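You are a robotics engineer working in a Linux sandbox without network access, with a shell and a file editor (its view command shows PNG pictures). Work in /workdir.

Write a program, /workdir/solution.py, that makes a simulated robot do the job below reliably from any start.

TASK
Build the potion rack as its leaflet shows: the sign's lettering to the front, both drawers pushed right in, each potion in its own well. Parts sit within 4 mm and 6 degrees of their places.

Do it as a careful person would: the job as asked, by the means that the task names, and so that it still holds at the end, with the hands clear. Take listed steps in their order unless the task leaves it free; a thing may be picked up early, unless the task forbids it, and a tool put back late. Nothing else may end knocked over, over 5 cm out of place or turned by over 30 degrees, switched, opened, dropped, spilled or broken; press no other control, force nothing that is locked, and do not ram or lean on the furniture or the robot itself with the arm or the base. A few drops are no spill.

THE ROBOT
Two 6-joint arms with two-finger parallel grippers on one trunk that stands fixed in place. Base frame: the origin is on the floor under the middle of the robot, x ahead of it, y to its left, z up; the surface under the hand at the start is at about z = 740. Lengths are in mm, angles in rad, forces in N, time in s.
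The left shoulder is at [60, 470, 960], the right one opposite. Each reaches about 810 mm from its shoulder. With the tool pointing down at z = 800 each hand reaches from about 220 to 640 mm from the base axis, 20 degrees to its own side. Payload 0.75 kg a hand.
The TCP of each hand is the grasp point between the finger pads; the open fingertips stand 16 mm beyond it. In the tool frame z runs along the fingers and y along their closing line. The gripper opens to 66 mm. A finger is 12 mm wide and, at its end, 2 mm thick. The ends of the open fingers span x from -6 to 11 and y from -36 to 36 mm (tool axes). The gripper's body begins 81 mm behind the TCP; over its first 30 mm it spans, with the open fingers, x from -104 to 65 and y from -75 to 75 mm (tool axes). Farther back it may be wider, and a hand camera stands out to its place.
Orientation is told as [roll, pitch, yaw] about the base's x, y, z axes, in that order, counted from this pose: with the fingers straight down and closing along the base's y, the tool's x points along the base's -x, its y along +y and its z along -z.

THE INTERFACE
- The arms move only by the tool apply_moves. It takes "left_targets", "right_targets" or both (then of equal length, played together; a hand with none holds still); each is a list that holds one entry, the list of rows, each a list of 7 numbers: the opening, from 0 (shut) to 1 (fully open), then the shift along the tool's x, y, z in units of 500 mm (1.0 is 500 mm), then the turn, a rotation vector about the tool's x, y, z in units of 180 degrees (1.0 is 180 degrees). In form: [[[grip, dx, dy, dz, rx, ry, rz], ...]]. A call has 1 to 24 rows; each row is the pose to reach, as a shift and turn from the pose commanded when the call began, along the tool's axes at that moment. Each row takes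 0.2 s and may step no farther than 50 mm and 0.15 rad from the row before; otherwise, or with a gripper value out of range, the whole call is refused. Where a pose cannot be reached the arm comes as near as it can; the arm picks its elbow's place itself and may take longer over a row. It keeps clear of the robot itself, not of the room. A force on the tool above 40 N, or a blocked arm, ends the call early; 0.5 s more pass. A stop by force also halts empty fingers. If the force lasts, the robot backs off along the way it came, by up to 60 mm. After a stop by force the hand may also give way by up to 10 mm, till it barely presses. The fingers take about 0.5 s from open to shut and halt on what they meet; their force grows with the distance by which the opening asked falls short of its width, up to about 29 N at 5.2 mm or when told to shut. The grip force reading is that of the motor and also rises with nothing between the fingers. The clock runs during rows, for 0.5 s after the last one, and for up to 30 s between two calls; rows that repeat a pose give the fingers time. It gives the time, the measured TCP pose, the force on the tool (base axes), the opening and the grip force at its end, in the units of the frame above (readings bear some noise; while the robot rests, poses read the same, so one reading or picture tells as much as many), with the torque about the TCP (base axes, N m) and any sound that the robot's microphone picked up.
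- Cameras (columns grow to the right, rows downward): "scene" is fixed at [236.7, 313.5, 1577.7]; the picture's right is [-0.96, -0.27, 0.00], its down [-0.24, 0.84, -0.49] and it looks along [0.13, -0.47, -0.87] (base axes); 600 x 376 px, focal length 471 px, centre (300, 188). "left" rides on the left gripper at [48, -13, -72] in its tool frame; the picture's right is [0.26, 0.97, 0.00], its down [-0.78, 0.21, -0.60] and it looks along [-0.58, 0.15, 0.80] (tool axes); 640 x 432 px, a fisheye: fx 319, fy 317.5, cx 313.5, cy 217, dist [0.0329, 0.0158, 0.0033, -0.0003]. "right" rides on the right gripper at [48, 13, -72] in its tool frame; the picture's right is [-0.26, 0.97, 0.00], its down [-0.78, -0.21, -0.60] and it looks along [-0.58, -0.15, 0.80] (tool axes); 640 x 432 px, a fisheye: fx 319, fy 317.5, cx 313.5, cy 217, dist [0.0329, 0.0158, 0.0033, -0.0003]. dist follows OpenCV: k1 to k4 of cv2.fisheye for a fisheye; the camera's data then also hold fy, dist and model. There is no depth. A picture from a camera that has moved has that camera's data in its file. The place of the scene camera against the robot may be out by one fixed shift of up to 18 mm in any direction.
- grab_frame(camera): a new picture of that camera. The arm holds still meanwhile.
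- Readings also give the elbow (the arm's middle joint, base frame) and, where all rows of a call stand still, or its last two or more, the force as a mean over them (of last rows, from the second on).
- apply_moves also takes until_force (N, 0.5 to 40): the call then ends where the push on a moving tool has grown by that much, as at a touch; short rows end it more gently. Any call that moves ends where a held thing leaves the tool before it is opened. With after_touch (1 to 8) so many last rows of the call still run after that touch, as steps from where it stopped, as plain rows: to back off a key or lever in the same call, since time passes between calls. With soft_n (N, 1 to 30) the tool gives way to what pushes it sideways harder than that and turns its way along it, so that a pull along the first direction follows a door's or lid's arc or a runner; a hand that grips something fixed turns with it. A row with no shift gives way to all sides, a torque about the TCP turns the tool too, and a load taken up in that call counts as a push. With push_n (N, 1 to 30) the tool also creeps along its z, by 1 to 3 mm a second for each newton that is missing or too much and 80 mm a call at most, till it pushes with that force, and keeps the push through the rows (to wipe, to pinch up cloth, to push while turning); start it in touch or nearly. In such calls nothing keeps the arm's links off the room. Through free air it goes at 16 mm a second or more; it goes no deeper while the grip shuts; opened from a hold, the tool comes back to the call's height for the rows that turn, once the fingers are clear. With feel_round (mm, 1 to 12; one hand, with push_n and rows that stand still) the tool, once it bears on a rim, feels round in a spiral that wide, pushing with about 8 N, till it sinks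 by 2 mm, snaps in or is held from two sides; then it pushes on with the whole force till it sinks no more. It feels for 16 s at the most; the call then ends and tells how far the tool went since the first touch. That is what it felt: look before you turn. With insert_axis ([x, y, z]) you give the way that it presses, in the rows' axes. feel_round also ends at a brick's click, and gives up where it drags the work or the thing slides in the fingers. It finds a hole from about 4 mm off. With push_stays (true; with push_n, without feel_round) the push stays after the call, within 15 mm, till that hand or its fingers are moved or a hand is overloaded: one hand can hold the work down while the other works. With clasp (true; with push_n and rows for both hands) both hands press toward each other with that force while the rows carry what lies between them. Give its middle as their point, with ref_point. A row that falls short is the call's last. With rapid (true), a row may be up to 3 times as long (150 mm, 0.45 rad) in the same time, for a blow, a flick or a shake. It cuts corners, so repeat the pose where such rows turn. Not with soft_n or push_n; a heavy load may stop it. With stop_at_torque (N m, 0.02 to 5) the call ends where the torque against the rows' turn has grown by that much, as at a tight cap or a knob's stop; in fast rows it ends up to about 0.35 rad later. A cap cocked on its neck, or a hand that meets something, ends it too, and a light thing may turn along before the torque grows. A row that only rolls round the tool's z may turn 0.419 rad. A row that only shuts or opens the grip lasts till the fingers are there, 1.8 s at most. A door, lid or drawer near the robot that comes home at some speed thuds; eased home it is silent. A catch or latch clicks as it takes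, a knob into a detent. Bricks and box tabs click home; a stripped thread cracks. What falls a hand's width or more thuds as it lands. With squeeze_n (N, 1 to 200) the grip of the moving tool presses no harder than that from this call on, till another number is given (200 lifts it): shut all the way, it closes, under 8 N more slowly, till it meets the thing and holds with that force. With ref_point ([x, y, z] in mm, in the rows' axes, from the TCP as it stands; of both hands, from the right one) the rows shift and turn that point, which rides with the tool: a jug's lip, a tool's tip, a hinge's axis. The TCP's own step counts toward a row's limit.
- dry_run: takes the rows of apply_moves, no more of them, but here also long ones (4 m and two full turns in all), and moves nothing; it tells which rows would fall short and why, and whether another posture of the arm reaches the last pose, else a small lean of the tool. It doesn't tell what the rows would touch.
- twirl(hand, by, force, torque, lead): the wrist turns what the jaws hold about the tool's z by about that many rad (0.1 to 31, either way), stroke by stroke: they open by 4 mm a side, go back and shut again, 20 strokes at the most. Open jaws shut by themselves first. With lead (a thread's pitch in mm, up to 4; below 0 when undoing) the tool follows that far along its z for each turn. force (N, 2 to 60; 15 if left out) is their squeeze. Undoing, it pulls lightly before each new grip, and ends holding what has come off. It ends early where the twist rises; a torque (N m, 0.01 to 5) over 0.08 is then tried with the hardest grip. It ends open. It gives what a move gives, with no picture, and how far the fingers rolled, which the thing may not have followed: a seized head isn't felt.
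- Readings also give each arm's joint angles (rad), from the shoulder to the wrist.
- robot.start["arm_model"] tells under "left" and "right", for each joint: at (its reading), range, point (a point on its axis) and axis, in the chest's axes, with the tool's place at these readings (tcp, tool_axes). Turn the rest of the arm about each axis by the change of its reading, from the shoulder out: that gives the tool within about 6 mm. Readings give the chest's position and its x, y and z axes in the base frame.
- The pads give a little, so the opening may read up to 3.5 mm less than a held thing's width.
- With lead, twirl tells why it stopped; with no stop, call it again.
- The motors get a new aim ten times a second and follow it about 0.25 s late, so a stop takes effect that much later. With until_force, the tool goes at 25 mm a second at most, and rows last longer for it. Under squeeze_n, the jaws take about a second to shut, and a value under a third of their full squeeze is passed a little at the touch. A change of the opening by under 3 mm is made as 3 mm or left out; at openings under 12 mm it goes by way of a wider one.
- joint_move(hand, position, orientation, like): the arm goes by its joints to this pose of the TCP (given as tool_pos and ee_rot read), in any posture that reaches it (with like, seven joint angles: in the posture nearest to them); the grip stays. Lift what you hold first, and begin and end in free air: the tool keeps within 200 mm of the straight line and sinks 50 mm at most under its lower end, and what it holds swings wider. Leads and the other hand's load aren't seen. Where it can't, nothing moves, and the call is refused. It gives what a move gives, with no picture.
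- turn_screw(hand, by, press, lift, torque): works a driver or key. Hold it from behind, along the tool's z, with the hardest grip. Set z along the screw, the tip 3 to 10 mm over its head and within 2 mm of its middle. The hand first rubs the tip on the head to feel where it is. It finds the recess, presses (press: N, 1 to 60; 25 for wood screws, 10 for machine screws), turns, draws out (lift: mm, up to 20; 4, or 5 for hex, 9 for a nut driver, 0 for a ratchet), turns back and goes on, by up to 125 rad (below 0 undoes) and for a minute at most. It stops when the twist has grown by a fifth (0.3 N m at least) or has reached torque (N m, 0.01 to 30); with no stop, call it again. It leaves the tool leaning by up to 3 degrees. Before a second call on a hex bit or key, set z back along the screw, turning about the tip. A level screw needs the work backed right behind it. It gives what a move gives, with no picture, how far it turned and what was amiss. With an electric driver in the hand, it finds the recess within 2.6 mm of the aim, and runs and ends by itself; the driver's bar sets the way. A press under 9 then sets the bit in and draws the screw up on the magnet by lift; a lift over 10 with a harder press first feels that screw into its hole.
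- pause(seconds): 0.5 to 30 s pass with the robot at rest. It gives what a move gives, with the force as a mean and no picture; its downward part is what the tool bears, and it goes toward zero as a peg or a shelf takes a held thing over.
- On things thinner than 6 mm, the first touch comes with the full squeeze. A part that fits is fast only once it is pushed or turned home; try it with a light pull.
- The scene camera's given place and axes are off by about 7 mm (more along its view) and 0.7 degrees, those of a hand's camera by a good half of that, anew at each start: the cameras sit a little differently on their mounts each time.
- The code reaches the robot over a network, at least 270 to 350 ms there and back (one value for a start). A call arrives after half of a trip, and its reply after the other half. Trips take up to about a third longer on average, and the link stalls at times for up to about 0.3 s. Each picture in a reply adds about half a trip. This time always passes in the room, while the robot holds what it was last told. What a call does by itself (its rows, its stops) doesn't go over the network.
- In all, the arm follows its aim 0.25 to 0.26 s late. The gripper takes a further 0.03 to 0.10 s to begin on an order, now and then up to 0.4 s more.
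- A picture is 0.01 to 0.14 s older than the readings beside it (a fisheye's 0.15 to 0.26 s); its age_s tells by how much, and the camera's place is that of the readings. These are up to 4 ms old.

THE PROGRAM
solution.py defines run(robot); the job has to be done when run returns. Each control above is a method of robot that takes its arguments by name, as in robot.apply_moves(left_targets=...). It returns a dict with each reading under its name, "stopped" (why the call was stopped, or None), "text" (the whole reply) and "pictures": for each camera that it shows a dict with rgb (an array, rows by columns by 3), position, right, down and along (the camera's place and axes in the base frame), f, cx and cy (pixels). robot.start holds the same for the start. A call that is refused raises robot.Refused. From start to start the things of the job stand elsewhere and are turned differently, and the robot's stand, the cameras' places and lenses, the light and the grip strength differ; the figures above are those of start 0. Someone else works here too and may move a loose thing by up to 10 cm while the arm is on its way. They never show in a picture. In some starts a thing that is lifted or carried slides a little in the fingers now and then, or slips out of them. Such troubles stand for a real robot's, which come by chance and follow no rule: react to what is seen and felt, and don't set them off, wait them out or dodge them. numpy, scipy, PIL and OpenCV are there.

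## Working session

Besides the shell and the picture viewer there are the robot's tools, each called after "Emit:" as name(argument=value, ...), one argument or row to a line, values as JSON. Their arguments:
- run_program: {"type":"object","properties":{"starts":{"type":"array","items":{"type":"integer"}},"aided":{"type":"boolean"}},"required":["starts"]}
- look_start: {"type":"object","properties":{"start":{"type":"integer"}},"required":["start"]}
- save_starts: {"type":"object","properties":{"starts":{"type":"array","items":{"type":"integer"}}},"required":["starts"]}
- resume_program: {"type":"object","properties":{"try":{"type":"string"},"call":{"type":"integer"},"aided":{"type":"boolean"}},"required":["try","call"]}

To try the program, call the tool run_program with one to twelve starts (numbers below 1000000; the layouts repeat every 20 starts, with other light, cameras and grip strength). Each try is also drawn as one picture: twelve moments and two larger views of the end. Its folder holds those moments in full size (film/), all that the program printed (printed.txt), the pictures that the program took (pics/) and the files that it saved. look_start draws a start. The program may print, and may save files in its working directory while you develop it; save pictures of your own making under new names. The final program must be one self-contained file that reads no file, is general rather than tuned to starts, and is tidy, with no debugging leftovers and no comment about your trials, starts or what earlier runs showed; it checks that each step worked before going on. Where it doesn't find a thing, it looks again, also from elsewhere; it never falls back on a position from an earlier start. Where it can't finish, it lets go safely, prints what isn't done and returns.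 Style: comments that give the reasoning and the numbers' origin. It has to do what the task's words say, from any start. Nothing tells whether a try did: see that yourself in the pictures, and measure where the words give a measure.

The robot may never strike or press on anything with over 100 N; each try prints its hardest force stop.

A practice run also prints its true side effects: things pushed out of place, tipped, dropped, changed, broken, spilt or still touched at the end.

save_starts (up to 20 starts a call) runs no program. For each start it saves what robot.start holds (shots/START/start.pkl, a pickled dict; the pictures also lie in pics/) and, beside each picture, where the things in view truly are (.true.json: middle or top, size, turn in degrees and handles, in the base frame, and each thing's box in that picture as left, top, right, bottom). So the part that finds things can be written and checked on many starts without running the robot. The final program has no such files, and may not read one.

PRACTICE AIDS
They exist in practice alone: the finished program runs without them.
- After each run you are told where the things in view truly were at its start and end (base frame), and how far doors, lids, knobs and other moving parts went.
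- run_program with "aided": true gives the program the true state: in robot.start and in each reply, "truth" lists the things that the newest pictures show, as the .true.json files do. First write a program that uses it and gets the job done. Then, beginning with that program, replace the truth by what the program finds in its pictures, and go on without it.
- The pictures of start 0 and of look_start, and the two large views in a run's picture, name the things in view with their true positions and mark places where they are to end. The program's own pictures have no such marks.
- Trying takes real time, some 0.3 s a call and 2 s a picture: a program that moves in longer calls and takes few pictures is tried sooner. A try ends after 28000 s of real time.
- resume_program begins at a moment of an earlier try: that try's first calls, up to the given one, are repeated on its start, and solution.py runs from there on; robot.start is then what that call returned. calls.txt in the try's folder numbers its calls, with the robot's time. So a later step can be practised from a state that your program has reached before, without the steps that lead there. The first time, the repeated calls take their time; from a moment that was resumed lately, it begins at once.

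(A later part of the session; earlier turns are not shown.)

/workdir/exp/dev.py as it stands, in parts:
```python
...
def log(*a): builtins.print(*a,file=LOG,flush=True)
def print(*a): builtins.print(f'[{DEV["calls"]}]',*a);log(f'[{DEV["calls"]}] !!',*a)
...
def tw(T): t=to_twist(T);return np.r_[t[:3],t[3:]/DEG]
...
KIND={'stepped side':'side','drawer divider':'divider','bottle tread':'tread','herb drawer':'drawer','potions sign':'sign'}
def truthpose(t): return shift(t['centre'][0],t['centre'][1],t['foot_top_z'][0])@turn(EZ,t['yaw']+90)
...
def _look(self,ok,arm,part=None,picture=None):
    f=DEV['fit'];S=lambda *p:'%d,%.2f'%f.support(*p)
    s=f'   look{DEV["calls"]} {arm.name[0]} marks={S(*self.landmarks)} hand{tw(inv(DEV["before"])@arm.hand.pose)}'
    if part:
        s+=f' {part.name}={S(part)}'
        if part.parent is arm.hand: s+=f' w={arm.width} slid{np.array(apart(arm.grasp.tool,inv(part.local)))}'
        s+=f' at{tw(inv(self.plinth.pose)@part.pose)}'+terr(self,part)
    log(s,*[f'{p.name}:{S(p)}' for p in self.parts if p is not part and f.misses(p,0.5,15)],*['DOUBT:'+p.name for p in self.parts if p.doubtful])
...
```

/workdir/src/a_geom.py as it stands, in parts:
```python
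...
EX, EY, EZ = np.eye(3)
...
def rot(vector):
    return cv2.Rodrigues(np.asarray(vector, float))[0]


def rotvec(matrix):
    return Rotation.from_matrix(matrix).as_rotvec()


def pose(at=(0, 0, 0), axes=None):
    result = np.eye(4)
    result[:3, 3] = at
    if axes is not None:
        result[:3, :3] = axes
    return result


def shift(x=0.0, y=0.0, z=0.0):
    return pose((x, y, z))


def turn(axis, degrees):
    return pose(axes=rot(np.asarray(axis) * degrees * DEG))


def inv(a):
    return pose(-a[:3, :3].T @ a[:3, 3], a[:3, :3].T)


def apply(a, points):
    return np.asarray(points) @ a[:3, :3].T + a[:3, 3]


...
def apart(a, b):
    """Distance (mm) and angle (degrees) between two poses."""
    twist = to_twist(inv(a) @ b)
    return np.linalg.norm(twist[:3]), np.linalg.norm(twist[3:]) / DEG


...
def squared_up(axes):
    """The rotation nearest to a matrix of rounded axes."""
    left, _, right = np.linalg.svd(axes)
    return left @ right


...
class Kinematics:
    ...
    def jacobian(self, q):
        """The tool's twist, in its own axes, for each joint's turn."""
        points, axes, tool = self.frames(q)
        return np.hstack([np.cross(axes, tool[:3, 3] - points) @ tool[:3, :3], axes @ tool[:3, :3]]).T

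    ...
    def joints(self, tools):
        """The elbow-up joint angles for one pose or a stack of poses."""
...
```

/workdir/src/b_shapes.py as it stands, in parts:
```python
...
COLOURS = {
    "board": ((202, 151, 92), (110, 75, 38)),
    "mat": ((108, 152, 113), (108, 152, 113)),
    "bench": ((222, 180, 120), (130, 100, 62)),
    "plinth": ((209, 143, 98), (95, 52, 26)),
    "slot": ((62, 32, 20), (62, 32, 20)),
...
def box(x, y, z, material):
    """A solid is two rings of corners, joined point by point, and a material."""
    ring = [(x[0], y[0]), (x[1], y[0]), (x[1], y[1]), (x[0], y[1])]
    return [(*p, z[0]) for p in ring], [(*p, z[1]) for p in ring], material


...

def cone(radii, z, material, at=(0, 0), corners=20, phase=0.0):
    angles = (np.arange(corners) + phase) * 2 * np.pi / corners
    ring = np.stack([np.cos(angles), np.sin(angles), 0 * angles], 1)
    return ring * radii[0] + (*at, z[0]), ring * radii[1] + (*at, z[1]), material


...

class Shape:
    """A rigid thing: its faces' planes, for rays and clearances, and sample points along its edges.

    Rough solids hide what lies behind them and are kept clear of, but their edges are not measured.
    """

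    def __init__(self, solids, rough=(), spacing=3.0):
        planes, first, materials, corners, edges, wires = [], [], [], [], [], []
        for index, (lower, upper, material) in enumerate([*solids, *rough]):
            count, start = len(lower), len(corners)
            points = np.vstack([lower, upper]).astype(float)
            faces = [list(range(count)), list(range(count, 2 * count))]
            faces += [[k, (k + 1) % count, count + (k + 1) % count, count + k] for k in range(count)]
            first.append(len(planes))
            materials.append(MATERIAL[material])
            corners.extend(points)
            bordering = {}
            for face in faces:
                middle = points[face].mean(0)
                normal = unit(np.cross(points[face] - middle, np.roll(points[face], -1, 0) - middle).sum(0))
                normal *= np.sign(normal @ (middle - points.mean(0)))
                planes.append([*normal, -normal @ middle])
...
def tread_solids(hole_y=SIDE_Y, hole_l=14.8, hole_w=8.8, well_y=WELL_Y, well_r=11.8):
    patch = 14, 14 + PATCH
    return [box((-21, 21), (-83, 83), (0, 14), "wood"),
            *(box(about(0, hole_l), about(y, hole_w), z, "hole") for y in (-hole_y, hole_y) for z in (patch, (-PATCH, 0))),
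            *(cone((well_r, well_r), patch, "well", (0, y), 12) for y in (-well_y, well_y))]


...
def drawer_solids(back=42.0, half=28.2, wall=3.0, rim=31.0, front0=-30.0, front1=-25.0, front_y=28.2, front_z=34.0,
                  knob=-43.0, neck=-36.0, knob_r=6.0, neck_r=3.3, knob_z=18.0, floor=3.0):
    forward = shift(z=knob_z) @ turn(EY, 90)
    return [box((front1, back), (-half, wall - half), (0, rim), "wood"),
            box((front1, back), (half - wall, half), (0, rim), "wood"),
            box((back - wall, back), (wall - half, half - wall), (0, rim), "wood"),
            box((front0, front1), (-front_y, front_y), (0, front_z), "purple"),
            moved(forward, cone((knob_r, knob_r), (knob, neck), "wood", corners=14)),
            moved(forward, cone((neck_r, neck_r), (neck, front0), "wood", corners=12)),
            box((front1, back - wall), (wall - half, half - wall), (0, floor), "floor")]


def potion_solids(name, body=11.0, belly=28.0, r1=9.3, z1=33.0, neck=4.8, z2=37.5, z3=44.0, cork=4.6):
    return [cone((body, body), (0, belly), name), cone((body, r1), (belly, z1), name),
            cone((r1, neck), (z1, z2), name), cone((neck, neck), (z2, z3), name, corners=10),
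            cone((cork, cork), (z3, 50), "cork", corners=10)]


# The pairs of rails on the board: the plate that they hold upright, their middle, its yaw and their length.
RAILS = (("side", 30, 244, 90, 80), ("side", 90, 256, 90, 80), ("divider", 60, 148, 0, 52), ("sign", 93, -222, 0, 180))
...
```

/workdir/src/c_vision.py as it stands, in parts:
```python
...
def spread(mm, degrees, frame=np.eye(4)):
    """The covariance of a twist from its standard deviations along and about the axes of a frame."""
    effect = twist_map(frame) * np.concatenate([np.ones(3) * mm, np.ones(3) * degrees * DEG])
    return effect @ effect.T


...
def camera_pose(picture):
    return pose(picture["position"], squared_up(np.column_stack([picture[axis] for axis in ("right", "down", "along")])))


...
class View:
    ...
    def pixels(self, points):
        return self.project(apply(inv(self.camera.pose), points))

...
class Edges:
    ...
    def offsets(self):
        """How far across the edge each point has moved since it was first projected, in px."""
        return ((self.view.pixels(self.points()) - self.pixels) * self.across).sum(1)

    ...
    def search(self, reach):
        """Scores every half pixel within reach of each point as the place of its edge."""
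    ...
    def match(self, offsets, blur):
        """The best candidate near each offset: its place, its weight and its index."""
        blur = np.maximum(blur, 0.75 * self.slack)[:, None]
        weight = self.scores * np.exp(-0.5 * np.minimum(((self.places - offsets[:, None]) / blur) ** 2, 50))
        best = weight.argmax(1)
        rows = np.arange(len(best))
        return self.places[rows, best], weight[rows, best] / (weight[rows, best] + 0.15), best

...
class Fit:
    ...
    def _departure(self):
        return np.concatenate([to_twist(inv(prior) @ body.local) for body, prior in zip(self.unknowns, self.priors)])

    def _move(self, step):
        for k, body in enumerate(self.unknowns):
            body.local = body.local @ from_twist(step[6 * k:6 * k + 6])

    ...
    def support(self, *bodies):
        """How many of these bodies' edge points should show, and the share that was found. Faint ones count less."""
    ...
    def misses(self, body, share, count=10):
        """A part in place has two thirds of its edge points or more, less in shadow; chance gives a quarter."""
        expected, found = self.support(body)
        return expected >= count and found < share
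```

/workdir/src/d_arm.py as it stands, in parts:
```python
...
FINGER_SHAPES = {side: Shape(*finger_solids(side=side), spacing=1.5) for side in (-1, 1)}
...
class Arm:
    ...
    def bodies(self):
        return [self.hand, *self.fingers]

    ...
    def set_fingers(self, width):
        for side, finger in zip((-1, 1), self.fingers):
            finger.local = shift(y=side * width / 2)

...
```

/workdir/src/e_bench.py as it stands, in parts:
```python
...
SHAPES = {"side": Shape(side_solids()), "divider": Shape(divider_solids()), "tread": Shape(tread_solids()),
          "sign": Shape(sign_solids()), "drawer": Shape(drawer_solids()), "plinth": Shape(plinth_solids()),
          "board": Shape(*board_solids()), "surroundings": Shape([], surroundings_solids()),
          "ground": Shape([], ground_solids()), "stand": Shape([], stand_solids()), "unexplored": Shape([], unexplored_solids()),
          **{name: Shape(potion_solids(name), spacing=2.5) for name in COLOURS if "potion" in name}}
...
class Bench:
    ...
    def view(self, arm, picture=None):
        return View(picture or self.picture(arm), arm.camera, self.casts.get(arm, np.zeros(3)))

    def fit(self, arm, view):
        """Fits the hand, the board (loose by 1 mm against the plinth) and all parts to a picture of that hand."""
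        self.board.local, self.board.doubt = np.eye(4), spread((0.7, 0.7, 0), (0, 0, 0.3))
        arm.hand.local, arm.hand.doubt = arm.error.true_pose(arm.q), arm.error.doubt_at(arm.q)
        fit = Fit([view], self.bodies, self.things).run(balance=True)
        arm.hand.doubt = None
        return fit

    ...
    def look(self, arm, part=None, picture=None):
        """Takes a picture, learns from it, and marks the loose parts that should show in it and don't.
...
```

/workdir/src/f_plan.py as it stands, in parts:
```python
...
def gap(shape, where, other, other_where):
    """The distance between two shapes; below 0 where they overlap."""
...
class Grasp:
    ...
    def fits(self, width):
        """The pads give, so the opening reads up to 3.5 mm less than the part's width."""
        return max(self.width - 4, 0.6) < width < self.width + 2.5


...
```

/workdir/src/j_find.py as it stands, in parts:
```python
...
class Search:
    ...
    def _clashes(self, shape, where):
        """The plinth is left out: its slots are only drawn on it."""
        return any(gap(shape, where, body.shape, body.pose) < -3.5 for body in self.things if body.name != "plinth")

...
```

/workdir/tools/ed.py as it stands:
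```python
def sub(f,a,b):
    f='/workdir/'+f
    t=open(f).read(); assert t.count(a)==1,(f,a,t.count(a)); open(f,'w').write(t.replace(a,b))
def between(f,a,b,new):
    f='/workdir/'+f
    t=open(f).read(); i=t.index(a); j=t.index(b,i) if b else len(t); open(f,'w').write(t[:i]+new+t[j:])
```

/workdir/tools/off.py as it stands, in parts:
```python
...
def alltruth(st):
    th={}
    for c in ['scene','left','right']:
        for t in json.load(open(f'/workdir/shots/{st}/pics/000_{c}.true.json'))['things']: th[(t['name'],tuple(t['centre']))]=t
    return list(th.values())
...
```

View /workdir/tmp/m.png

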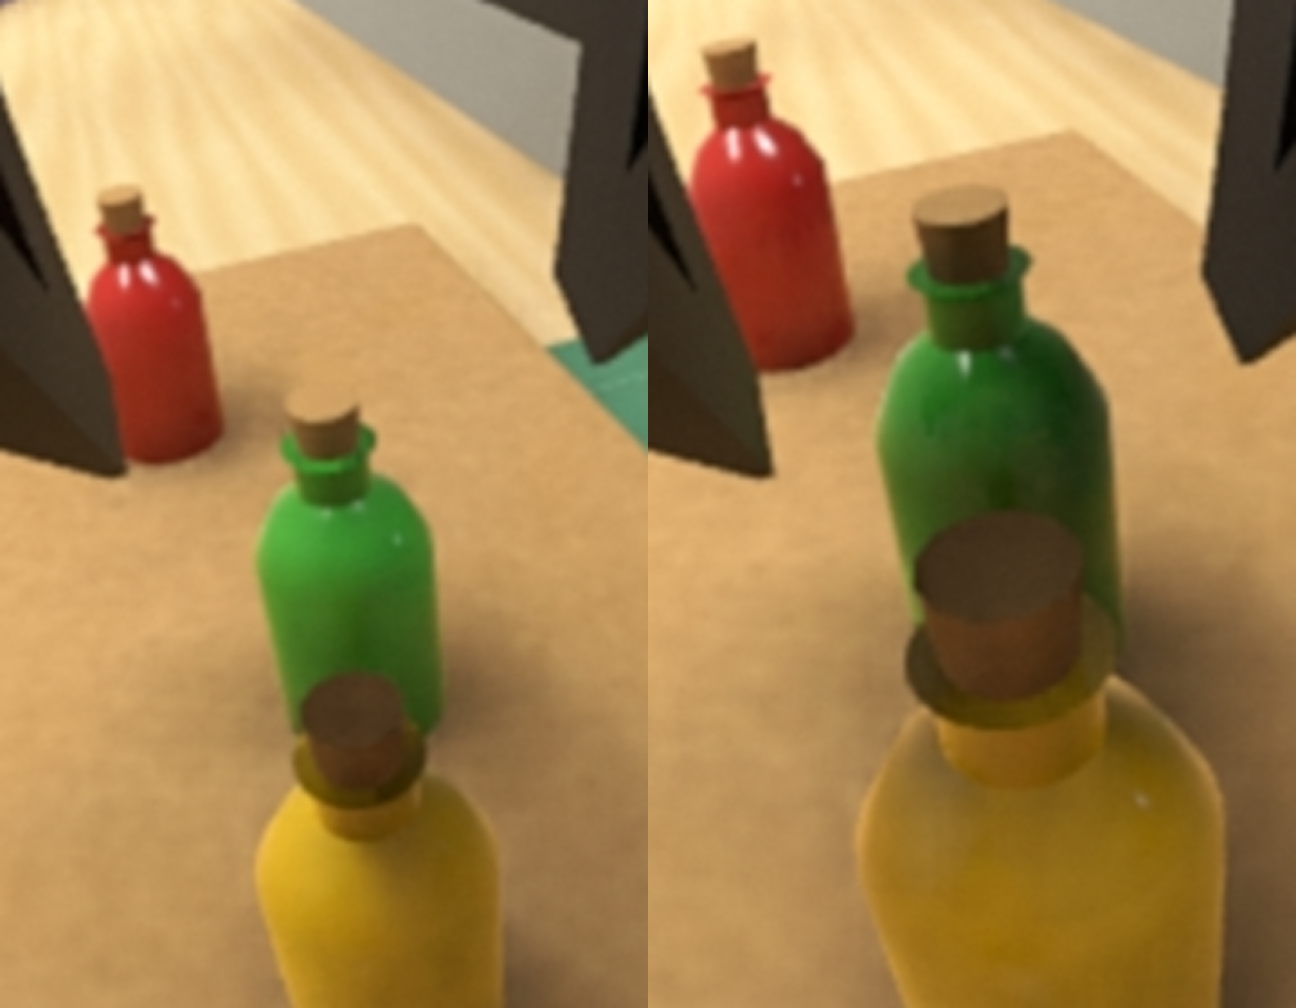

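```bash
cd /workdir && ./py - <<'E'
from ed import *
f='src/b_shapes.py'
sub(f,'"""A solid is two rings of corners, joined point by point, and a material."""','"""A solid is two or more rings of corners, joined point by point, and a material."""')
between(f,'def cone(','class Shape','''def lathe(profile, material, at=(0, 0), corners=20):
    """A solid of revolution about z, from pairs of radius and height."""
    angles = np.arange(corners) * 2 * np.pi / corners
    ring = np.stack([np.cos(angles), np.sin(angles), 0 * angles], 1)
    return *(ring * radius + (*at, z) for radius, z in profile), material


def moved(where, solid):
    return *(apply(where, ring) for ring in solid[:-1]), solid[-1]


''')
sub(f,'''        for index, (lower, upper, material) in enumerate([*solids, *rough]):
            count, start = len(lower), len(corners)
            points = np.vstack([lower, upper]).astype(float)
            faces = [list(range(count)), list(range(count, 2 * count))]
            faces += [[k, (k + 1) % count, count + (k + 1) % count, count + k] for k in range(count)]
''','''        for index, (*rings, material) in enumerate([*solids, *rough]):
            points, start = np.vstack(rings).astype(float), len(corners)
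            numbers = np.arange(len(points)).reshape(len(rings), -1).tolist()
            faces = [numbers[0], numbers[-1]]
            faces += [[a[k - 1], a[k], b[k], b[k - 1]] for a, b in zip(numbers, numbers[1:]) for k in range(len(a))]
''')
sub(f,'cone((well_r, well_r), patch, "well", (0, y), 12)','lathe([(well_r, z) for z in patch], "well", (0, y), 12)')
sub(f,'cone((knob_r, knob_r), (knob, neck), "wood", corners=14)','lathe(((knob_r, knob), (knob_r, neck)), "wood", corners=14)')
sub(f,'cone((neck_r, neck_r), (neck, front0), "wood", corners=12)','lathe(((neck_r, neck), (neck_r, front0)), "wood", corners=12)')
between(f,'def potion_solids','# The pairs of rails','''def potion_solids(name, body=11.0, belly=29.0, r1=9.6, z1=33.5, r2=7.2, neck=4.6, z2=38.0, z3=43.0, lip=5.9, z4=44.0, cork0=3.8, cork=4.4, top=50.0):
    return [lathe(((body, 0), (body, belly), (r1, z1), (r2, 36.5), (neck, z2)), name),
            lathe(((neck, z2), (neck, z3)), name, corners=14), lathe(((neck, z3), (lip, z4)), name, corners=14),
            lathe(((cork0, z4), (cork, top)), "cork", corners=14)]


''')
f='src/j_find.py'
sub(f,'''        """The plinth is left out: its slots are only drawn on it."""
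        return any(gap(shape, where, body.shape, body.pose) < -3.5 for body in self.things if body.name != "plinth")''',
'''        """Whether it cuts into a known thing or coincides with one. The plinth's slots are only drawn on it."""
        return any(gap(shape, where, body.shape, body.pose) < -3.5
                   or np.linalg.norm(apply(where, shape.middle) - apply(body.pose, body.shape.middle)) < 6
                   for body in self.things if body.name != "plinth")''')
E
cat tools/ed.py; cat runs/023_start11/pics/447_right.json; ls runs/023_start11/*.pkl | tr '\n' ' '
cat > tools/replay.py <<'E'
"""Offline access to a dev run: state(run, call) -> bench at the last checkpoint; pic(run, call) -> (arm name, picture)."""
from off import *
import builtins,re,sys
builtins.CLASSES=globals()
def calls(run,pre,ext): return sorted(int(re.search(pre+r'(\d+)',f).group(1)) for f in glob.glob(f'{run}/{pre}*.{ext}'))
def load(path,robot=None):
    class Up(pickle.Unpickler):
        def persistent_load(s,p): return robot if p[0]=='robot' else {**SHAPES,**FINGER_SHAPES}[p[1]]
    return Up(open(path,'rb')).load()
def state(run,call):
    n=max(c for c in calls(run,'state','pkl') if c<=call)
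    return load(f'{run}/state{n}.pkl')[0]
def pic(run,call):
    fs=[f for f in sorted(glob.glob(f'{run}/pics/*.png')) if '/000_' not in f];k=[c for c in calls(run,'fit','jpg') if c].index(call)
    p=json.load(open(fs[k][:-3]+'json'));p['rgb']=cv2.imread(fs[k])[...,::-1].copy()
    return ('left' if 'left' in os.path.basename(fs[k]) else 'right'),p
def draw(view,edges=None,scale=1.5,flip=True):
    im=cv2.resize(np.clip(view.rgb[...,::-1],0,255).astype('u1'),None,fx=scale,fy=scale,interpolation=cv2.INTER_CUBIC)
    if edges is not None and len(edges.owner):
        off=edges.offsets();pl,w,_=edges.match(off,0.8)
        for p,ww in zip(edges.pixels+off[:,None]*edges.across,w):
            cv2.circle(im,tuple(((p+.5)*scale*16-8).astype(int)),16 if scale<2.5 else 28,(255,255,0) if ww>0.45 else (255,0,255),-1,cv2.LINE_AA,4)
    return im[::-1,::-1].copy() if flip else im
def grid(ims,cols,path):
    ims=list(ims);H=max(i.shape[0] for i in ims);W=max(i.shape[1] for i in ims)
    ims=[np.pad(i,((0,H-i.shape[0]),(0,W-i.shape[1]),(0,0))) for i in ims]
    while len(ims)%cols: ims.append(ims[0]*0)
    cv2.imwrite(path,np.vstack([np.hstack(ims[i:i+cols]) for i in range(0,len(ims),cols)]))
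E
```

```text
def sub(f,a,b):
    f='/workdir/'+f
    t=open(f).read(); assert t.count(a)==1,(f,a,t.count(a)); open(f,'w').write(t.replace(a,b))
def between(f,a,b,new):
    f='/workdir/'+f
    t=open(f).read(); i=t.index(a); j=t.index(b,i) if b else len(t); open(f,'w').write(t[:i]+new+t[j:])
{"position": [344.6, -105.1, 870.6], "right": [0.9618, -0.2195, 0.164], "down": [-0.2257, -0.2957, 0.9282], "along": [-0.1552, -0.9297, -0.3339], "f": 319.0, "cx": 313.5, "cy": 217.0, "fy": 317.5, "dist": [0.0329, 0.0158, 0.0033, -0.0003], "model": "fisheye", "age_s": 0.201}runs/023_start11/state111.pkl runs/023_start11/state137.pkl runs/023_start11/state166.pkl runs/023_start11/state18.pkl runs/023_start11/state204.pkl runs/023_start11/state237.pkl runs/023_start11/state278.pkl runs/023_start11/state30.pkl runs/023_start11/state310.pkl runs/023_start11/state322.pkl runs/023_start11/state356.pkl runs/023_start11/state370.pkl runs/023_start11/state400.pkl runs/023_start11/state435.pkl runs/023_start11/state44.pkl runs/023_start11/state464.pkl runs/023_start11/state47.pkl runs/023_start11/state482.pkl runs/023_start11/state490.pkl runs/023_start11/state565.pkl runs/023_start11/state572.pkl runs/023_start11/state628.pkl runs/023_start11/state8.pkl runs/023_start11/state84.pkl 
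```

```bash
cd /workdir && grep -n "pick_up.*potion" -A2 runs/023_start0/log.txt | cut -c1-100; cat > tmp/pba.py <<'E'
from replay import *
import inspect as insp
V={k:p.default for k,p in insp.signature(potion_solids).parameters.items() if isinstance(p.default,float)}
V0=dict(V)
names=[n for n in COLOURS if 'potion' in n]
def mk(v): return {n:Shape(potion_solids(n,**v),spacing=1.8) for n in names}
S=mk(V);fits=[];pots=[]
for run,st in (('runs/023_start11',11),('runs/023_start0',0)):
    L=open(run+'/log.txt').read().split('\n');T=alltruth(st)
    Pl=truthpose(next(t for t in T if 'plinth' in t['name']))
    cs=[int(re.search(r'look(\d+)',L[i+k]).group(1)) for i,l in enumerate(L) if 'pick_up' in l and 'potion' in l for k in (1,2)][:8]
    for c in cs:
        b=state(run,c);h,p=pic(run,c);arm=b.arms[h=='right']
        read=camera_pose(p)@inv(inv(np.eye(4))@pose([48.5,(1 if h=='right' else -1)*12.9,-72.1],squared_up(np.array([[-(1 if h=='right' else -1)*0.256,0.9667,-0.001],[-0.7757,-(1 if h=='right' else -1)*0.2058,-0.5966],[-0.5768,-(1 if h=='right' else -1)*0.153,0.8024]]).T)))
        arm.q=arm.kinematics.joints(read);arm.set_fingers(40)
        mine=[q for q in b.parts if q.kind=='potion' and not q.place]
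        for q in mine:
            t=next(t for t in T if t['name']==q.name);q.local=b.plinth.pose@inv(Pl)@truthpose(t);q.doubt=spread((.3,.3,0),0);q.shape=S[q.name];pots.append(q)
        f=b.fit(arm,b.view(arm,p));arm.hand.doubt=1
        print(c,f.support(*b.landmarks),[f.support(q) for q in mine]);f.mine=mine;fits.append(f)
keys=list(V);n=len(keys)
for blur in (2,1.5,1,0.8,0.7,0.7):
    dP={}
    for k in keys:
        v=dict(V);v[k]+=0.01;C=np.vstack([np.vstack(x[:-1]) for x in potion_solids(names[0],**v)]);s=S[names[0]];e=s.edges
        dP[k]=(C[e[:,0].astype(int)]*(1-e[:,2:3])+C[e[:,1].astype(int)]*e[:,2:3]-s.points)*100
    H=np.eye(n)/1.0;g=-np.array([V[k]-V0[k] for k in keys])/1.0;back=[];rs=[]
    for f in fits:
        f._look(reach=7);m=6*len(f.unknowns)
        A=np.zeros((m+n,m+n));bb=np.zeros(m+n);A[:m,:m]=f.prior_weight;bb[:m]=-f.prior_weight@f._departure()
        for e in f.edges:
            off=e.offsets();pl,w,_=e.match(off,blur);J=e.jacobian(f.unknowns);P=e.points();G=np.zeros((len(P),n))
            grad=((e.view.pixels(P+0.01*np.eye(3)[:,None])-e.view.pixels(P))*e.across).sum(2).T*100
            for i in np.unique(e.owner):
                body=e.bodies[i];mine=e.owner==i
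                if body in f.mine:
                    for j,k in enumerate(keys): G[mine,j]=((dP[k][e.index[mine]]@body.pose[:3,:3].T)*grad[mine]).sum(1)
                    rs.append(np.c_[(pl-off)[mine],w[mine]])
            J=np.c_[J,G];A+=(J.T*w)@J;bb+=(J.T*w)@(pl-off)
        Ai=np.linalg.inv(A[:m,:m]);H+=A[m:,m:]-A[m:,:m]@Ai@A[:m,m:];g+=bb[m:]-A[m:,:m]@Ai@bb[:m];back.append((Ai,A[:m,m:],bb[:m]))
    d=np.linalg.solve(H,g)
    for f,(Ai,B,bb) in zip(fits,back): f._move(Ai@(bb-B@d))
    for j,k in enumerate(keys): V[k]+=d[j]
    S=mk(V)
    for q in pots: q.shape=S[q.name]
    rs=np.vstack(rs);print(blur,len(rs),(rs[:,1]>.45).mean(),rs[rs[:,1]>.45,0].std())
sd=np.sqrt(np.diag(np.linalg.inv(H)));print(', '.join(f'{k}={V[k]:.2f}({s:.2f})' for k,s in zip(keys,sd)))
ims=[]
for f in fits:
    f._look(reach=5);e=f.edges[0];im=draw(e.view,e,3,False);q=min(f.mine,key=lambda q:np.linalg.norm(e.view.pixels(apply(q.pose,(0,0,25)))-(330,180)))
    x,y=(e.view.pixels(apply(q.pose,(0,0,25)))*3).astype(int);ims.append(im[max(y-190,0):y+190,max(x-125,0):x+125][::-1,::-1])
grid(ims,6,'tmp/m.png')
E
./py tmp/pba.py
```

```text
249:[370] pick_up green potion R 0.0 p[ 0 0 21] z[ -2 -2 -10] cam[-7 -6 3] str345
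250-   look373 r marks=231,0.94 hand[ 0.4  1.  -0.6 -0.6 -0.1 -0.1] green potion=17,0.88 at[-140.1 -
251-   look375 r marks=105,1.00 hand[ 0.1  0.4  0.2  0.  -0.1 -0.1] green potion=34,0.83 at[-140.1 -
--
271:[401] pick_up blue potion R 0.0 p[ 0 0 21] z[ -3  0 -10] cam[-10  0  3] str311
272-   look404 r marks=58,0.88 hand[ 0.8 -0.1  1.7 -0.5 -0.4 -0.3] blue potion=15,0.87 at[-129.7 -32
273-   look407 r marks=42,0.93 hand[-0.   0.7  0.5 -0.1 -0.  -0.1] blue potion=41,0.87 at[-129.4 -32
--
291:[431] pick_up red potion R 0.0 p[ 0 0 21] z[ -3 -1 -10] cam[-9 -3 3] str354
292-   look434 r marks=50,1.00 hand[-0.   0.8  0.9 -0.2 -0.3 -0.1] red potion=19,0.89 at[-100.6 -248
293-   look437 r marks=22,1.00 hand[ 0.1  0.3 -0.1 -0.  -0.  -0. ] red potion=39,0.89 at[-100.6 -248
--
313:[463] pick_up yellow potion R 0.2 p[ 0 0 21] z[ -2  1 -10] cam[ 9 -4 -3] str370
314-   look465 r marks=173,0.93 hand[-0.6  0.4 -0.1 -0.5 -0.5 -0.2] yellow potion=42,0.98 at[-109.2 
315-   look468 r marks=93,0.94 hand[-0.  -0.5 -0.6 -0.  -0.1 -0. ] yellow potion=43,0.95 at[-108.9 -
372 (38, np.float64(0.9473684210526315)) [(73, np.float64(0.6301369863013698)), (0, np.float64(0.0)), (0, np.float64(0.0)), (72, np.float64(0.875))]
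375 (26, np.float64(0.9615384615384616)) [(83, np.float64(0.7490799539059595)), (0, np.float64(0.0)), (0, np.float64(0.0)), (69, np.float64(0.9130434782608695))]
403 (49, np.float64(1.0)) [(74, np.float64(0.8929286009310913)), (71, np.float64(0.8179878813619469)), (83, np.float64(0.8857004853568915)), (95, np.float64(0.010529793601837005))]
407 (38, np.float64(0.9736842105263158)) [(75, np.float64(0.8577688471865239)), (58, np.float64(0.6160563211779756)), (74, np.float64(0.7106061039445583)), (82, np.float64(0.024426017425249726))]
437 (199, np.float64(0.985831524672099)) [(0, np.float64(0.0)), (54, np.float64(0.9444444444444444)), (61, np.float64(0.0))]
441 (104, np.float64(0.9053711339973478)) [(0, np.float64(0.0)), (72, np.float64(0.9722222222222222)), (67, np.float64(0.0))]
467 (41, np.float64(1.0)) [(80, np.float64(0.95)), (29, np.float64(0.0))]
470 (36, np.float64(1.0)) [(68, np.float64(0.9117647058823529)), (0, np.float64(0.0))]
373 (236, np.float64(0.9450077256069391)) [(83, np.float64(0.7627690821272238)), (42, np.float64(0.8540000413090624)), (54, np.float64(0.7777777777777778)), (105, np.float64(0.8839209344338035))]
375 (115, np.float64(1.0)) [(89, np.float64(0.7722598994350208)), (46, np.float64(0.8827317379465254)), (81, np.float64(0.8395061728395061)), (50, np.float64(0.96))]
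404 (57, np.float64(0.8947368421052632)) [(50, np.float64(0.9480112788596443)), (42, np.float64(0.8571428571428571)), (86, np.float64(0.0)), (55, np.float64(0.8909090909090909))]
407 (42, np.float64(0.9285714285714286)) [(14, np.float64(1.0)), (0, np.float64(0.0)), (51, np.float64(0.0)), (81, np.float64(0.8271604938271605))]
434 (47, np.float64(1.0)) [(55, np.float64(0.8363636363636363)), (83, np.float64(0.9758125743900201)), (85, np.float64(0.0))]
437 (18, np.float64(1.0)) [(81, np.float64(0.8765432098765432)), (31, np.float64(0.9354838709677419)), (101, np.float64(0.0))]
465 (176, np.float64(0.9255280498341687)) [(0, np.float64(0.0)), (83, np.float64(0.9430971481945927))]
468 (93, np.float64(0.9319705639522873)) [(0, np.float64(0.0)), (87, np.float64(0.8982902752516159))]
2 3041 0.734297928313055 0.8313217764616396
1.5 3031 0.7284724513361927 0.6555787000476242
1 3019 0.7148062272275588 0.5853274560926971
0.8 3026 0.7012557832121613 0.547526479110335
0.7 3025 0.7034710743801653 0.5399884486443691
0.7 3038 0.7050691244239631 0.5279561611980979
body=10.78(0.02), belly=27.98(0.19), r1=8.98(0.20), z1=32.79(0.37), r2=5.94(0.22), neck=4.33(0.07), z2=37.63(0.16), z3=42.85(0.32), lip=5.58(0.06), z4=43.68(0.12), cork0=3.38(0.05), cork=4.22(0.03), top=49.87(0.11)
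```

View /workdir/tmp/m.png

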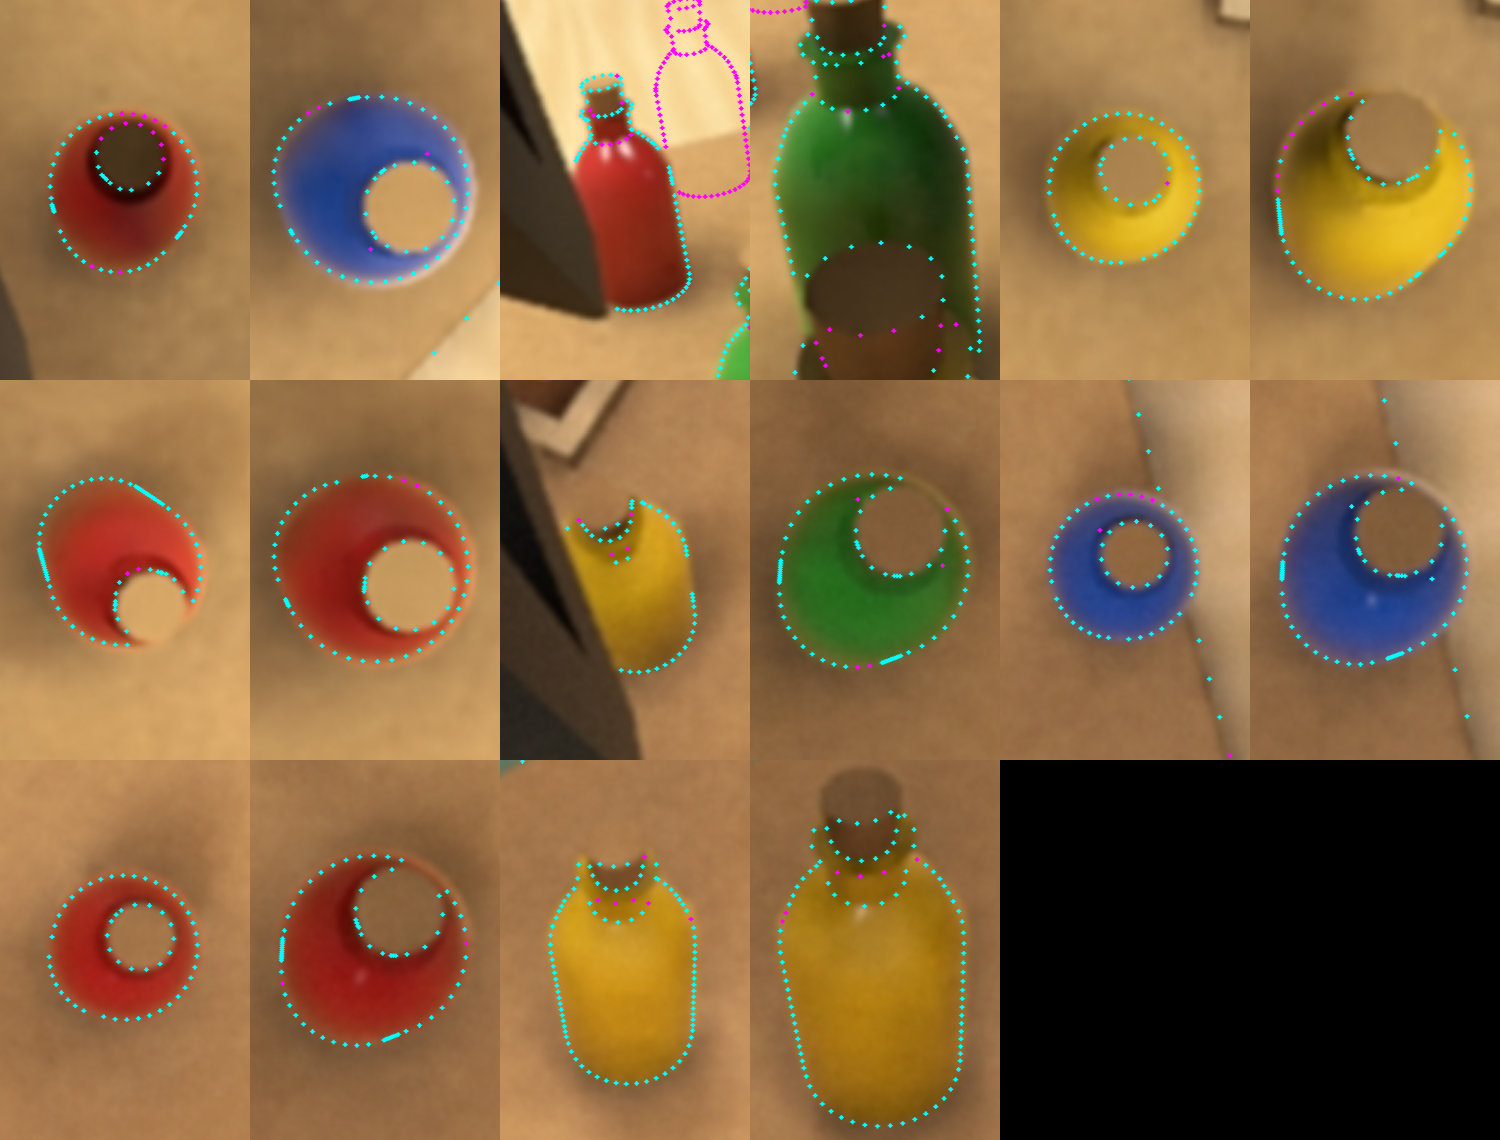

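```bash
cd /workdir && awk '/pick_up.*drawer/{f=1} /pick_up.*potion/{f=0} f' runs/023_start11/log.txt | grep -v lean | cut -c1-200; ./py - <<'E'
from replay import *
run='runs/023_start11'
cs=[c for c in calls(run,'fit','jpg') if 278<c<322]
print(cs)
grid([cv2.imread(f'{run}/fit{c:04d}.jpg')[150:640,200:800] for c in [cs[0],cs[1],cs[2],cs[4],cs[-3],cs[-1]]],3,'tmp/m.png')
E
```

```text
[278] pick_up drawer R 0.4 p[-19  0 21] z[ -0  0 -10] cam[10 -2 -0] str398
   look280 r marks=126,0.96 hand[ 0.1  0.1  1.1  0.4 -0.7 -0.1] drawer=126,0.90 at[  -5.5 -269.    -0.1    0.6    0.3  -15.1] err[-0.9 -1.  -0.1]
   look284 r marks=66,1.00 hand[-0.2 -0.6 -0.  -0.  -0.1 -0. ] drawer=124,0.95 at[  -5.2 -268.9    0.     0.7    0.3  -15.1] err[-0.6 -1.   0. ]
   look289 r marks=93,0.97 hand[ 0.1  0.4 -0.6 -0.1 -0.  -0. ] drawer=131,0.94 w=55.8 slid[0.7 0.4] at[  -4.1 -268.8   37.2    0.9    0.4  -15.1] err[-0.5 -0.9  0.2]
[289] seat right drawer R 0.8 p[-19  0 21] z[ 0  0 -10] cam[10 0 0] str515 pivot[42.  28.2  0. ] entry[-68.   -2.2   2.5   0.    0.   -6. ]
   look292 r marks=19,0.84 hand[ 0.1 -1.5 -0.8  0.2 -0.2  0.1] drawer=136,0.95 w=55.8 slid[0.7 0.3] at[-110.   -30.6   22.    -0.2    0.2   -6.1] err[-0.4 -0.5  0. ]
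   look294 r marks=39,0.69 hand[ 0.5 -0.1 -0.2 -0.  -0.6 -0. ] drawer=134,0.89 w=55.8 slid[0.9 0.4] at[-94.7 -32.3  21.9  -0.5   1.2  -5.8] err[ 0.1 -0.1  0.9]
    sweep (array([0., 1., 0.]), 2.5, 5) [-66.3  -3.3   3.6   0.2  -0.   -6.4]
   look303 r marks=53,0.93 hand[-1.1  0.7  0.3  0.1  0.2 -0. ] drawer=125,0.91 w=55.8 slid[1.  0.6] at[-81.1 -28.3  24.3   0.   -0.3  -6.4] err[ 0.3 -0.2  0.3]
   look306 r marks=51,0.99 hand[-0.1 -0.4 -0.1 -0.   0.2  0. ] drawer=101,0.95 w=55.8 slid[0.8 0.7] at[-55.4 -34.   24.2   0.1  -0.8   0.1] err[-0.1 -0.   0.2]
    seating right drawer -> True [-34.5  -1.    5.8   0.1  -0.9   0.1]
   look310 r marks=153,0.92 hand[ 0.2  0.3 -0.4 -0.1 -0.1 -0. ] drawer=93,0.88 at[-53.4 -33.3  20.4   0.7   0.2   0. ] err[0.2 0.5 0.4]
== checkpoint 310
[310] push_drawer right drawer
   look313 r marks=243,0.89 hand[-0.4  2.1 -1.1 -0.1  0.1 -0.1] drawer=123,0.78 at[-53.1 -33.4  20.3   0.1  -0.1   0.3] err[0.4 0.5 0.3]
   look322 r marks=263,0.88 hand[-0.3 -0.1 -0.5 -0.   0.   0. ] drawer=58,0.64 at[-17.3 -33.5  18.9  -0.1   0.1   1. ] err[ 1.2  0.5 -1.1]
== checkpoint 322
   sits right drawer True [ 1.7 -0.5 -1.1 -0.1  0.1  1. ] 58,0.64
[322] settle_in right drawer [ 1.7 -0.5 -1.1 -0.1  0.1  1. ]
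[322] pick_up drawer R 0.4 p[-19  0 21] z[ -0  0 -10] cam[10 2 -0] str434
   look325 r marks=176,0.93 hand[-0.4 -0.4  0.8  0.1 -0.7 -0.2] drawer=128,0.92 at[  -6.2 -170.8    0.2    0.6    0.2   10. ] err[-0.6 -0.1  0.2]
   look329 r marks=115,0.97 hand[ 0.  -0.1 -0.8  0.  -0.  -0.1] drawer=126,0.95 at[  -6.  -170.9    0.3    0.6    0.2   10. ] err[-0.5 -0.1  0.3]
   look336 r marks=130,0.90 hand[ 0.1  0.2 -0.3 -0.   0.   0. ] drawer=137,0.96 w=55.8 slid[2.5 0.2] at[  -7.  -169.3   35.5    0.8    0.5    9.9] err[-0.3 -0.6  0.5]
[336] seat left drawer R 1.0 p[-19  0 21] z[ 0  0 -10] cam[10 0 0] str564 pivot[42.  28.2  0. ] entry[-68.   -2.2   2.5   0.    0.   -6. ]
   look339 r marks=14,1.00 hand[-0.6  0.1 -1.6  0.1 -0.1  0.2] drawer=138,0.95 w=55.8 slid[2.5 0.5] at[-110.5   33.9   23.    -0.1    0.1   -6.3] err[ 0. -1.  1.]
   look341 r marks=28,0.98 hand[-0.3  0.2  0.1 -0.  -0.1 -0.1] drawer=141,0.92 w=55.8 slid[2.7 0.4] at[-95.4  35.1  21.7  -0.1   0.3  -5.8] err[ 0.2 -0.9  1.7]
    sweep (array([0., 1., 0.]), 2.5, 5) [-64.9  -2.7   1.8  -0.1  -0.2  -5.9]
   look349 r marks=48,0.84 hand[ 0.3 -0.   0.3 -0.  -0.1  0.1] drawer=125,0.90 w=55.8 slid[2.8 0.3] at[-80.4  36.8  21.3  -0.3   0.2  -6.1] err[ 0.2 -0.1  1.3]
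   look352 r marks=62,0.88 hand[-0.3 -0.2  0.6  0.  -0.2 -0.1] drawer=101,0.94 w=55.8 slid[2.7 0.4] at[-57.9  31.9  20.7   0.1   0.1  -0.1] err[ 0.6 -0.1  0.7]
    seating left drawer -> True [-37.6  -0.8   0.6   0.2   0.   -0.1]
   look356 r marks=112,0.89 hand[ 0.4  0.3 -0.5 -0.  -0.   0.1] drawer=97,0.88 at[-56.6  32.7  20.8   0.4   0.4   0.2] err[1.  0.6 0.8]
== checkpoint 356
[356] push_drawer left drawer
   look359 r marks=250,0.83 hand[-0.7  1.2 -1.8 -0.3  0.1 -0.2] drawer=123,0.81 at[-56.5  32.6  20.5   0.1  -0.1   0.4] err[1.  0.5 0.5]
   look370 r marks=262,0.88 hand[ 0.  -0.3  0.1  0.1 -0.1 -0. ] drawer=60,0.68 at[-18.9  32.   19.3  -0.    0.1   0.6] err[ 1.7  0.  -0.7]
== checkpoint 370
   sits left drawer True [ 0.1 -1.  -0.7 -0.   0.1  0.6] 60,0.68
[370] settle_in left drawer [ 0.1 -1.  -0.7 -0.   0.1  0.6]
[280, 284, 289, 292, 294, 303, 306, 310, 313]
```

View /workdir/tmp/m.png

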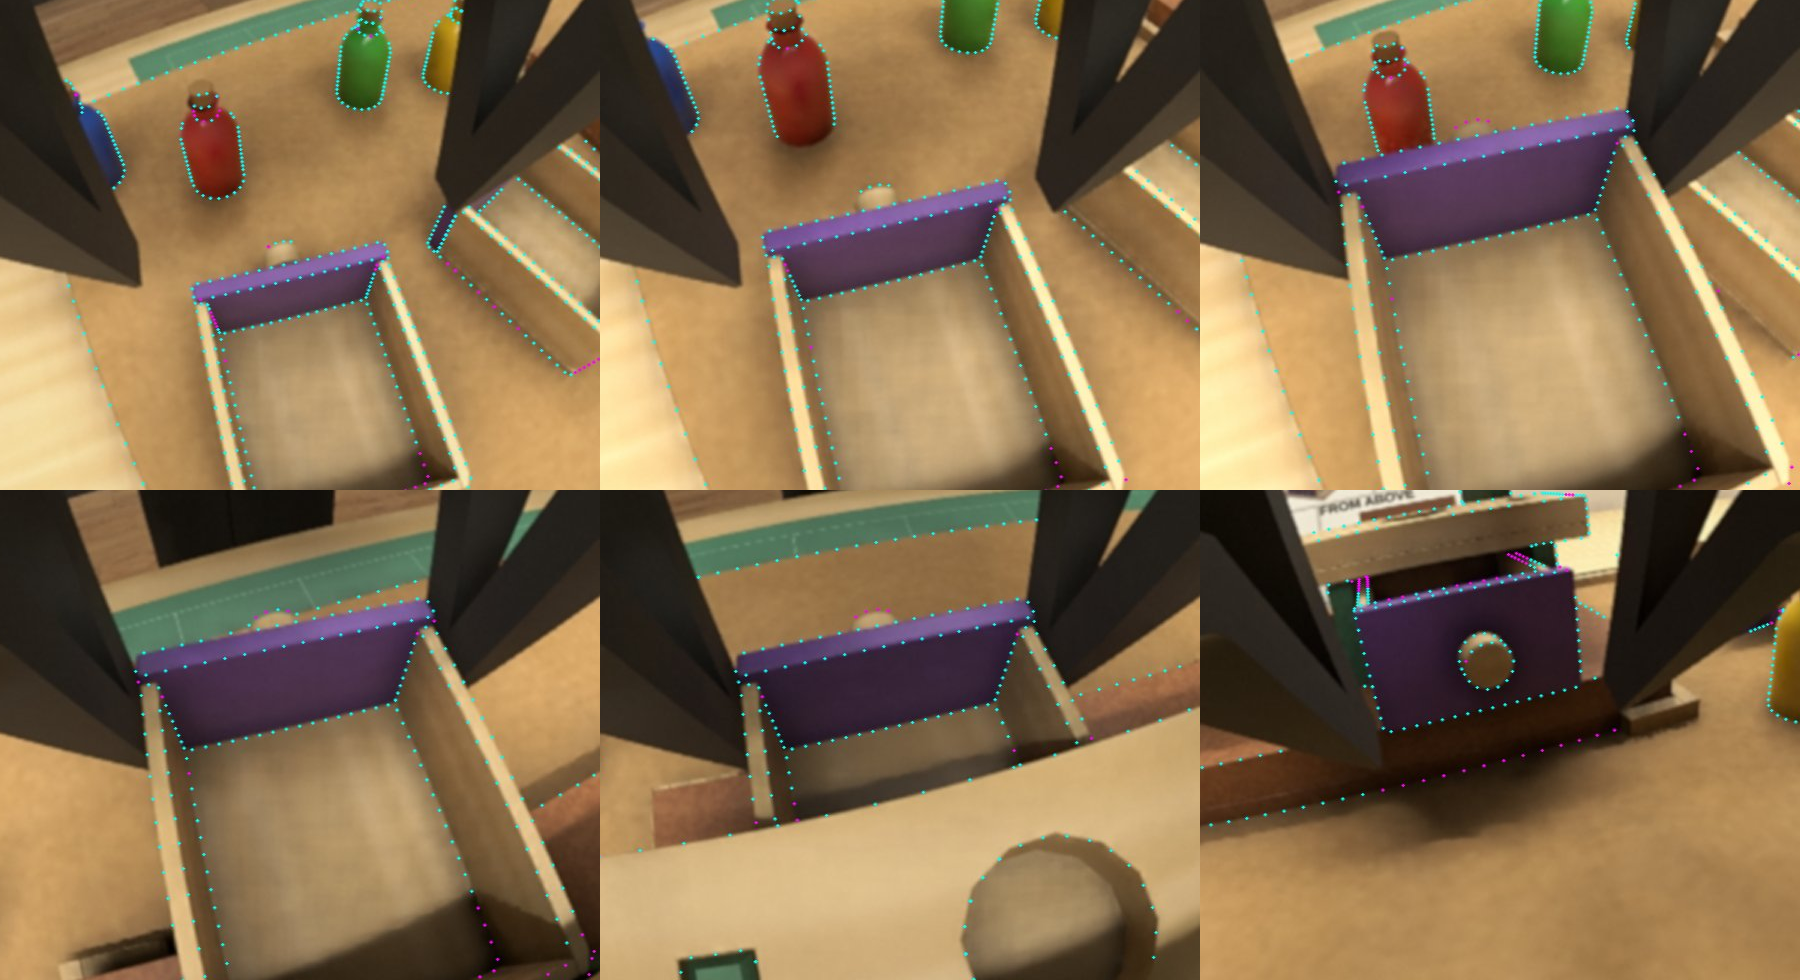

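```bash
cd /workdir && cat > tmp/gba.py <<'E'
from replay import *
import inspect as insp
kind=sys.argv[1];fn=globals()[kind+'_solids']
V={k:p.default for k,p in insp.signature(fn).parameters.items() if isinstance(p.default,float)}
V0=dict(V)
mk=lambda v:Shape(fn(**v))
S=mk(V);fits=[];pots=[]
def mount(s): return pose([48.5,s*12.9,-72.1],squared_up(np.array([[-s*0.256,0.9667,-0.001],[-0.7757,-s*0.2058,-0.5966],[-0.5768,-s*0.153,0.8024]]).T))
for run,st in (('runs/023_start11',11),('runs/023_start0',0)):
    L=open(run+'/log.txt').read().split('\n');T=alltruth(st)
    Pl=truthpose(next(t for t in T if 'plinth' in t['name']))
    cs=[int(re.search(r'look(\d+)',L[i+k]).group(1)) for i,l in enumerate(L) if ('pick_up '+kind in l or 'pick_up sign' in l) for k in (1,2)]
    if kind=='drawer': cs+=[int(re.search(r'look(\d+)',L[i+k]).group(1)) for i,l in enumerate(L) if 'push_drawer' in l for k in (1,)]+[int(re.search(r'look(\d+)',L[i+k]).group(1)) for i,l in enumerate(L) if 'inspect' in l for k in (1,2)][:2]
    for c in cs:
        b=state(run,c);h,p=pic(run,c);arm=b.arms[h=='right']
        arm.q=arm.kinematics.joints(camera_pose(p)@inv(mount(1 if h=='right' else -1)));arm.set_fingers(60)
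        mine=[q for q in b.parts if q.kind==kind]
        for q in mine:
            t=min((t for t in T if KIND.get(t['name'])==kind),key=lambda t:apart(b.plinth.pose@inv(Pl)@truthpose(t),q.pose)[0]);w=b.plinth.pose@inv(Pl)@truthpose(t)
            if apart(w,q.pose)[0]<5: q.local=shift(z=749-q.pose[2,3])@q.pose@pose(axes=rot(rotvec(inv(q.pose)[:3,:3]@w[:3,:3])*(1,1,0)));q.doubt=spread((1,1,0),(0,0,.5))
            else: o=tw(inv(b.plinth.pose)@q.pose);q.local=b.plinth.pose@shift(o[0],o[1],20)@turn(EZ,o[5]);q.doubt=spread((1,1,0),(0,0,.5))
            q.shape=S;pots.append(q)
        f=b.fit(arm,b.view(arm,p));arm.hand.doubt=1
        f.mine=[q for q in mine if not f.misses(q,.5,1)];fits.append(f)
keys=list(V);n=len(keys)
for blur in (2,1.5,1,0.8,0.7,0.7):
    dP={}
    for k in keys:
        v=dict(V);v[k]+=0.01;C=np.vstack([np.vstack(x[:-1]) for x in fn(**v)]);s=S;e=s.edges
        dP[k]=(C[e[:,0].astype(int)]*(1-e[:,2:3])+C[e[:,1].astype(int)]*e[:,2:3]-s.points)*100
    H=np.eye(n)/1.0;g=-np.array([V[k]-V0[k] for k in keys])/1.0;back=[];rs=[]
    for f in fits:
        f._look(reach=7);m=6*len(f.unknowns)
        A=np.zeros((m+n,m+n));bb=np.zeros(m+n);A[:m,:m]=f.prior_weight;bb[:m]=-f.prior_weight@f._departure()
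        for e in f.edges:
            off=e.offsets();pl,w,_=e.match(off,blur);J=e.jacobian(f.unknowns);P=e.points();G=np.zeros((len(P),n))
            grad=((e.view.pixels(P+0.01*np.eye(3)[:,None])-e.view.pixels(P))*e.across).sum(2).T*100
            for i in np.unique(e.owner):
                body=e.bodies[i];mine=e.owner==i
                if body in f.mine:
                    for j,k in enumerate(keys): G[mine,j]=((dP[k][e.index[mine]]@body.pose[:3,:3].T)*grad[mine]).sum(1)
                    rs.append(np.c_[(pl-off)[mine],w[mine]])
            J=np.c_[J,G];A+=(J.T*w)@J;bb+=(J.T*w)@(pl-off)
        Ai=np.linalg.inv(A[:m,:m]);H+=A[m:,m:]-A[m:,:m]@Ai@A[:m,m:];g+=bb[m:]-A[m:,:m]@Ai@bb[:m];back.append((Ai,A[:m,m:],bb[:m]))
    d=np.linalg.solve(H,g)
    for f,(Ai,B,bb) in zip(fits,back): f._move(Ai@(bb-B@d))
    for j,k in enumerate(keys): V[k]+=d[j]
    S=mk(V)
    for q in pots: q.shape=S
    rs=np.vstack(rs);print(blur,len(rs),(rs[:,1]>.45).mean(),rs[rs[:,1]>.45,0].std())
sd=np.sqrt(np.diag(np.linalg.inv(H)));print(', '.join(f'{k}={V0[k]}->{V[k]:.2f}({s:.2f})' for k,s in zip(keys,sd)))
E
./py tmp/gba.py drawer | tail -3
```

```text
0.7 3950 0.8741772151898735 0.33992940087688844
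0.7 3895 0.8726572528883183 0.33730096010863775
back=42.0->42.42(0.19), half=28.2->28.50(0.03), wall=3.0->2.88(0.03), rim=31.0->30.94(0.06), front0=-30.0->-29.76(0.18), front1=-25.0->-24.99(0.18), front_y=28.2->28.38(0.04), front_z=34.0->34.02(0.05), knob=-43.0->-42.54(0.19), neck=-36.0->-35.94(0.23), knob_r=6.0->5.96(0.04), neck_r=3.3->3.05(0.25), knob_z=18.0->18.15(0.07), floor=3.0->3.63(0.10)
```

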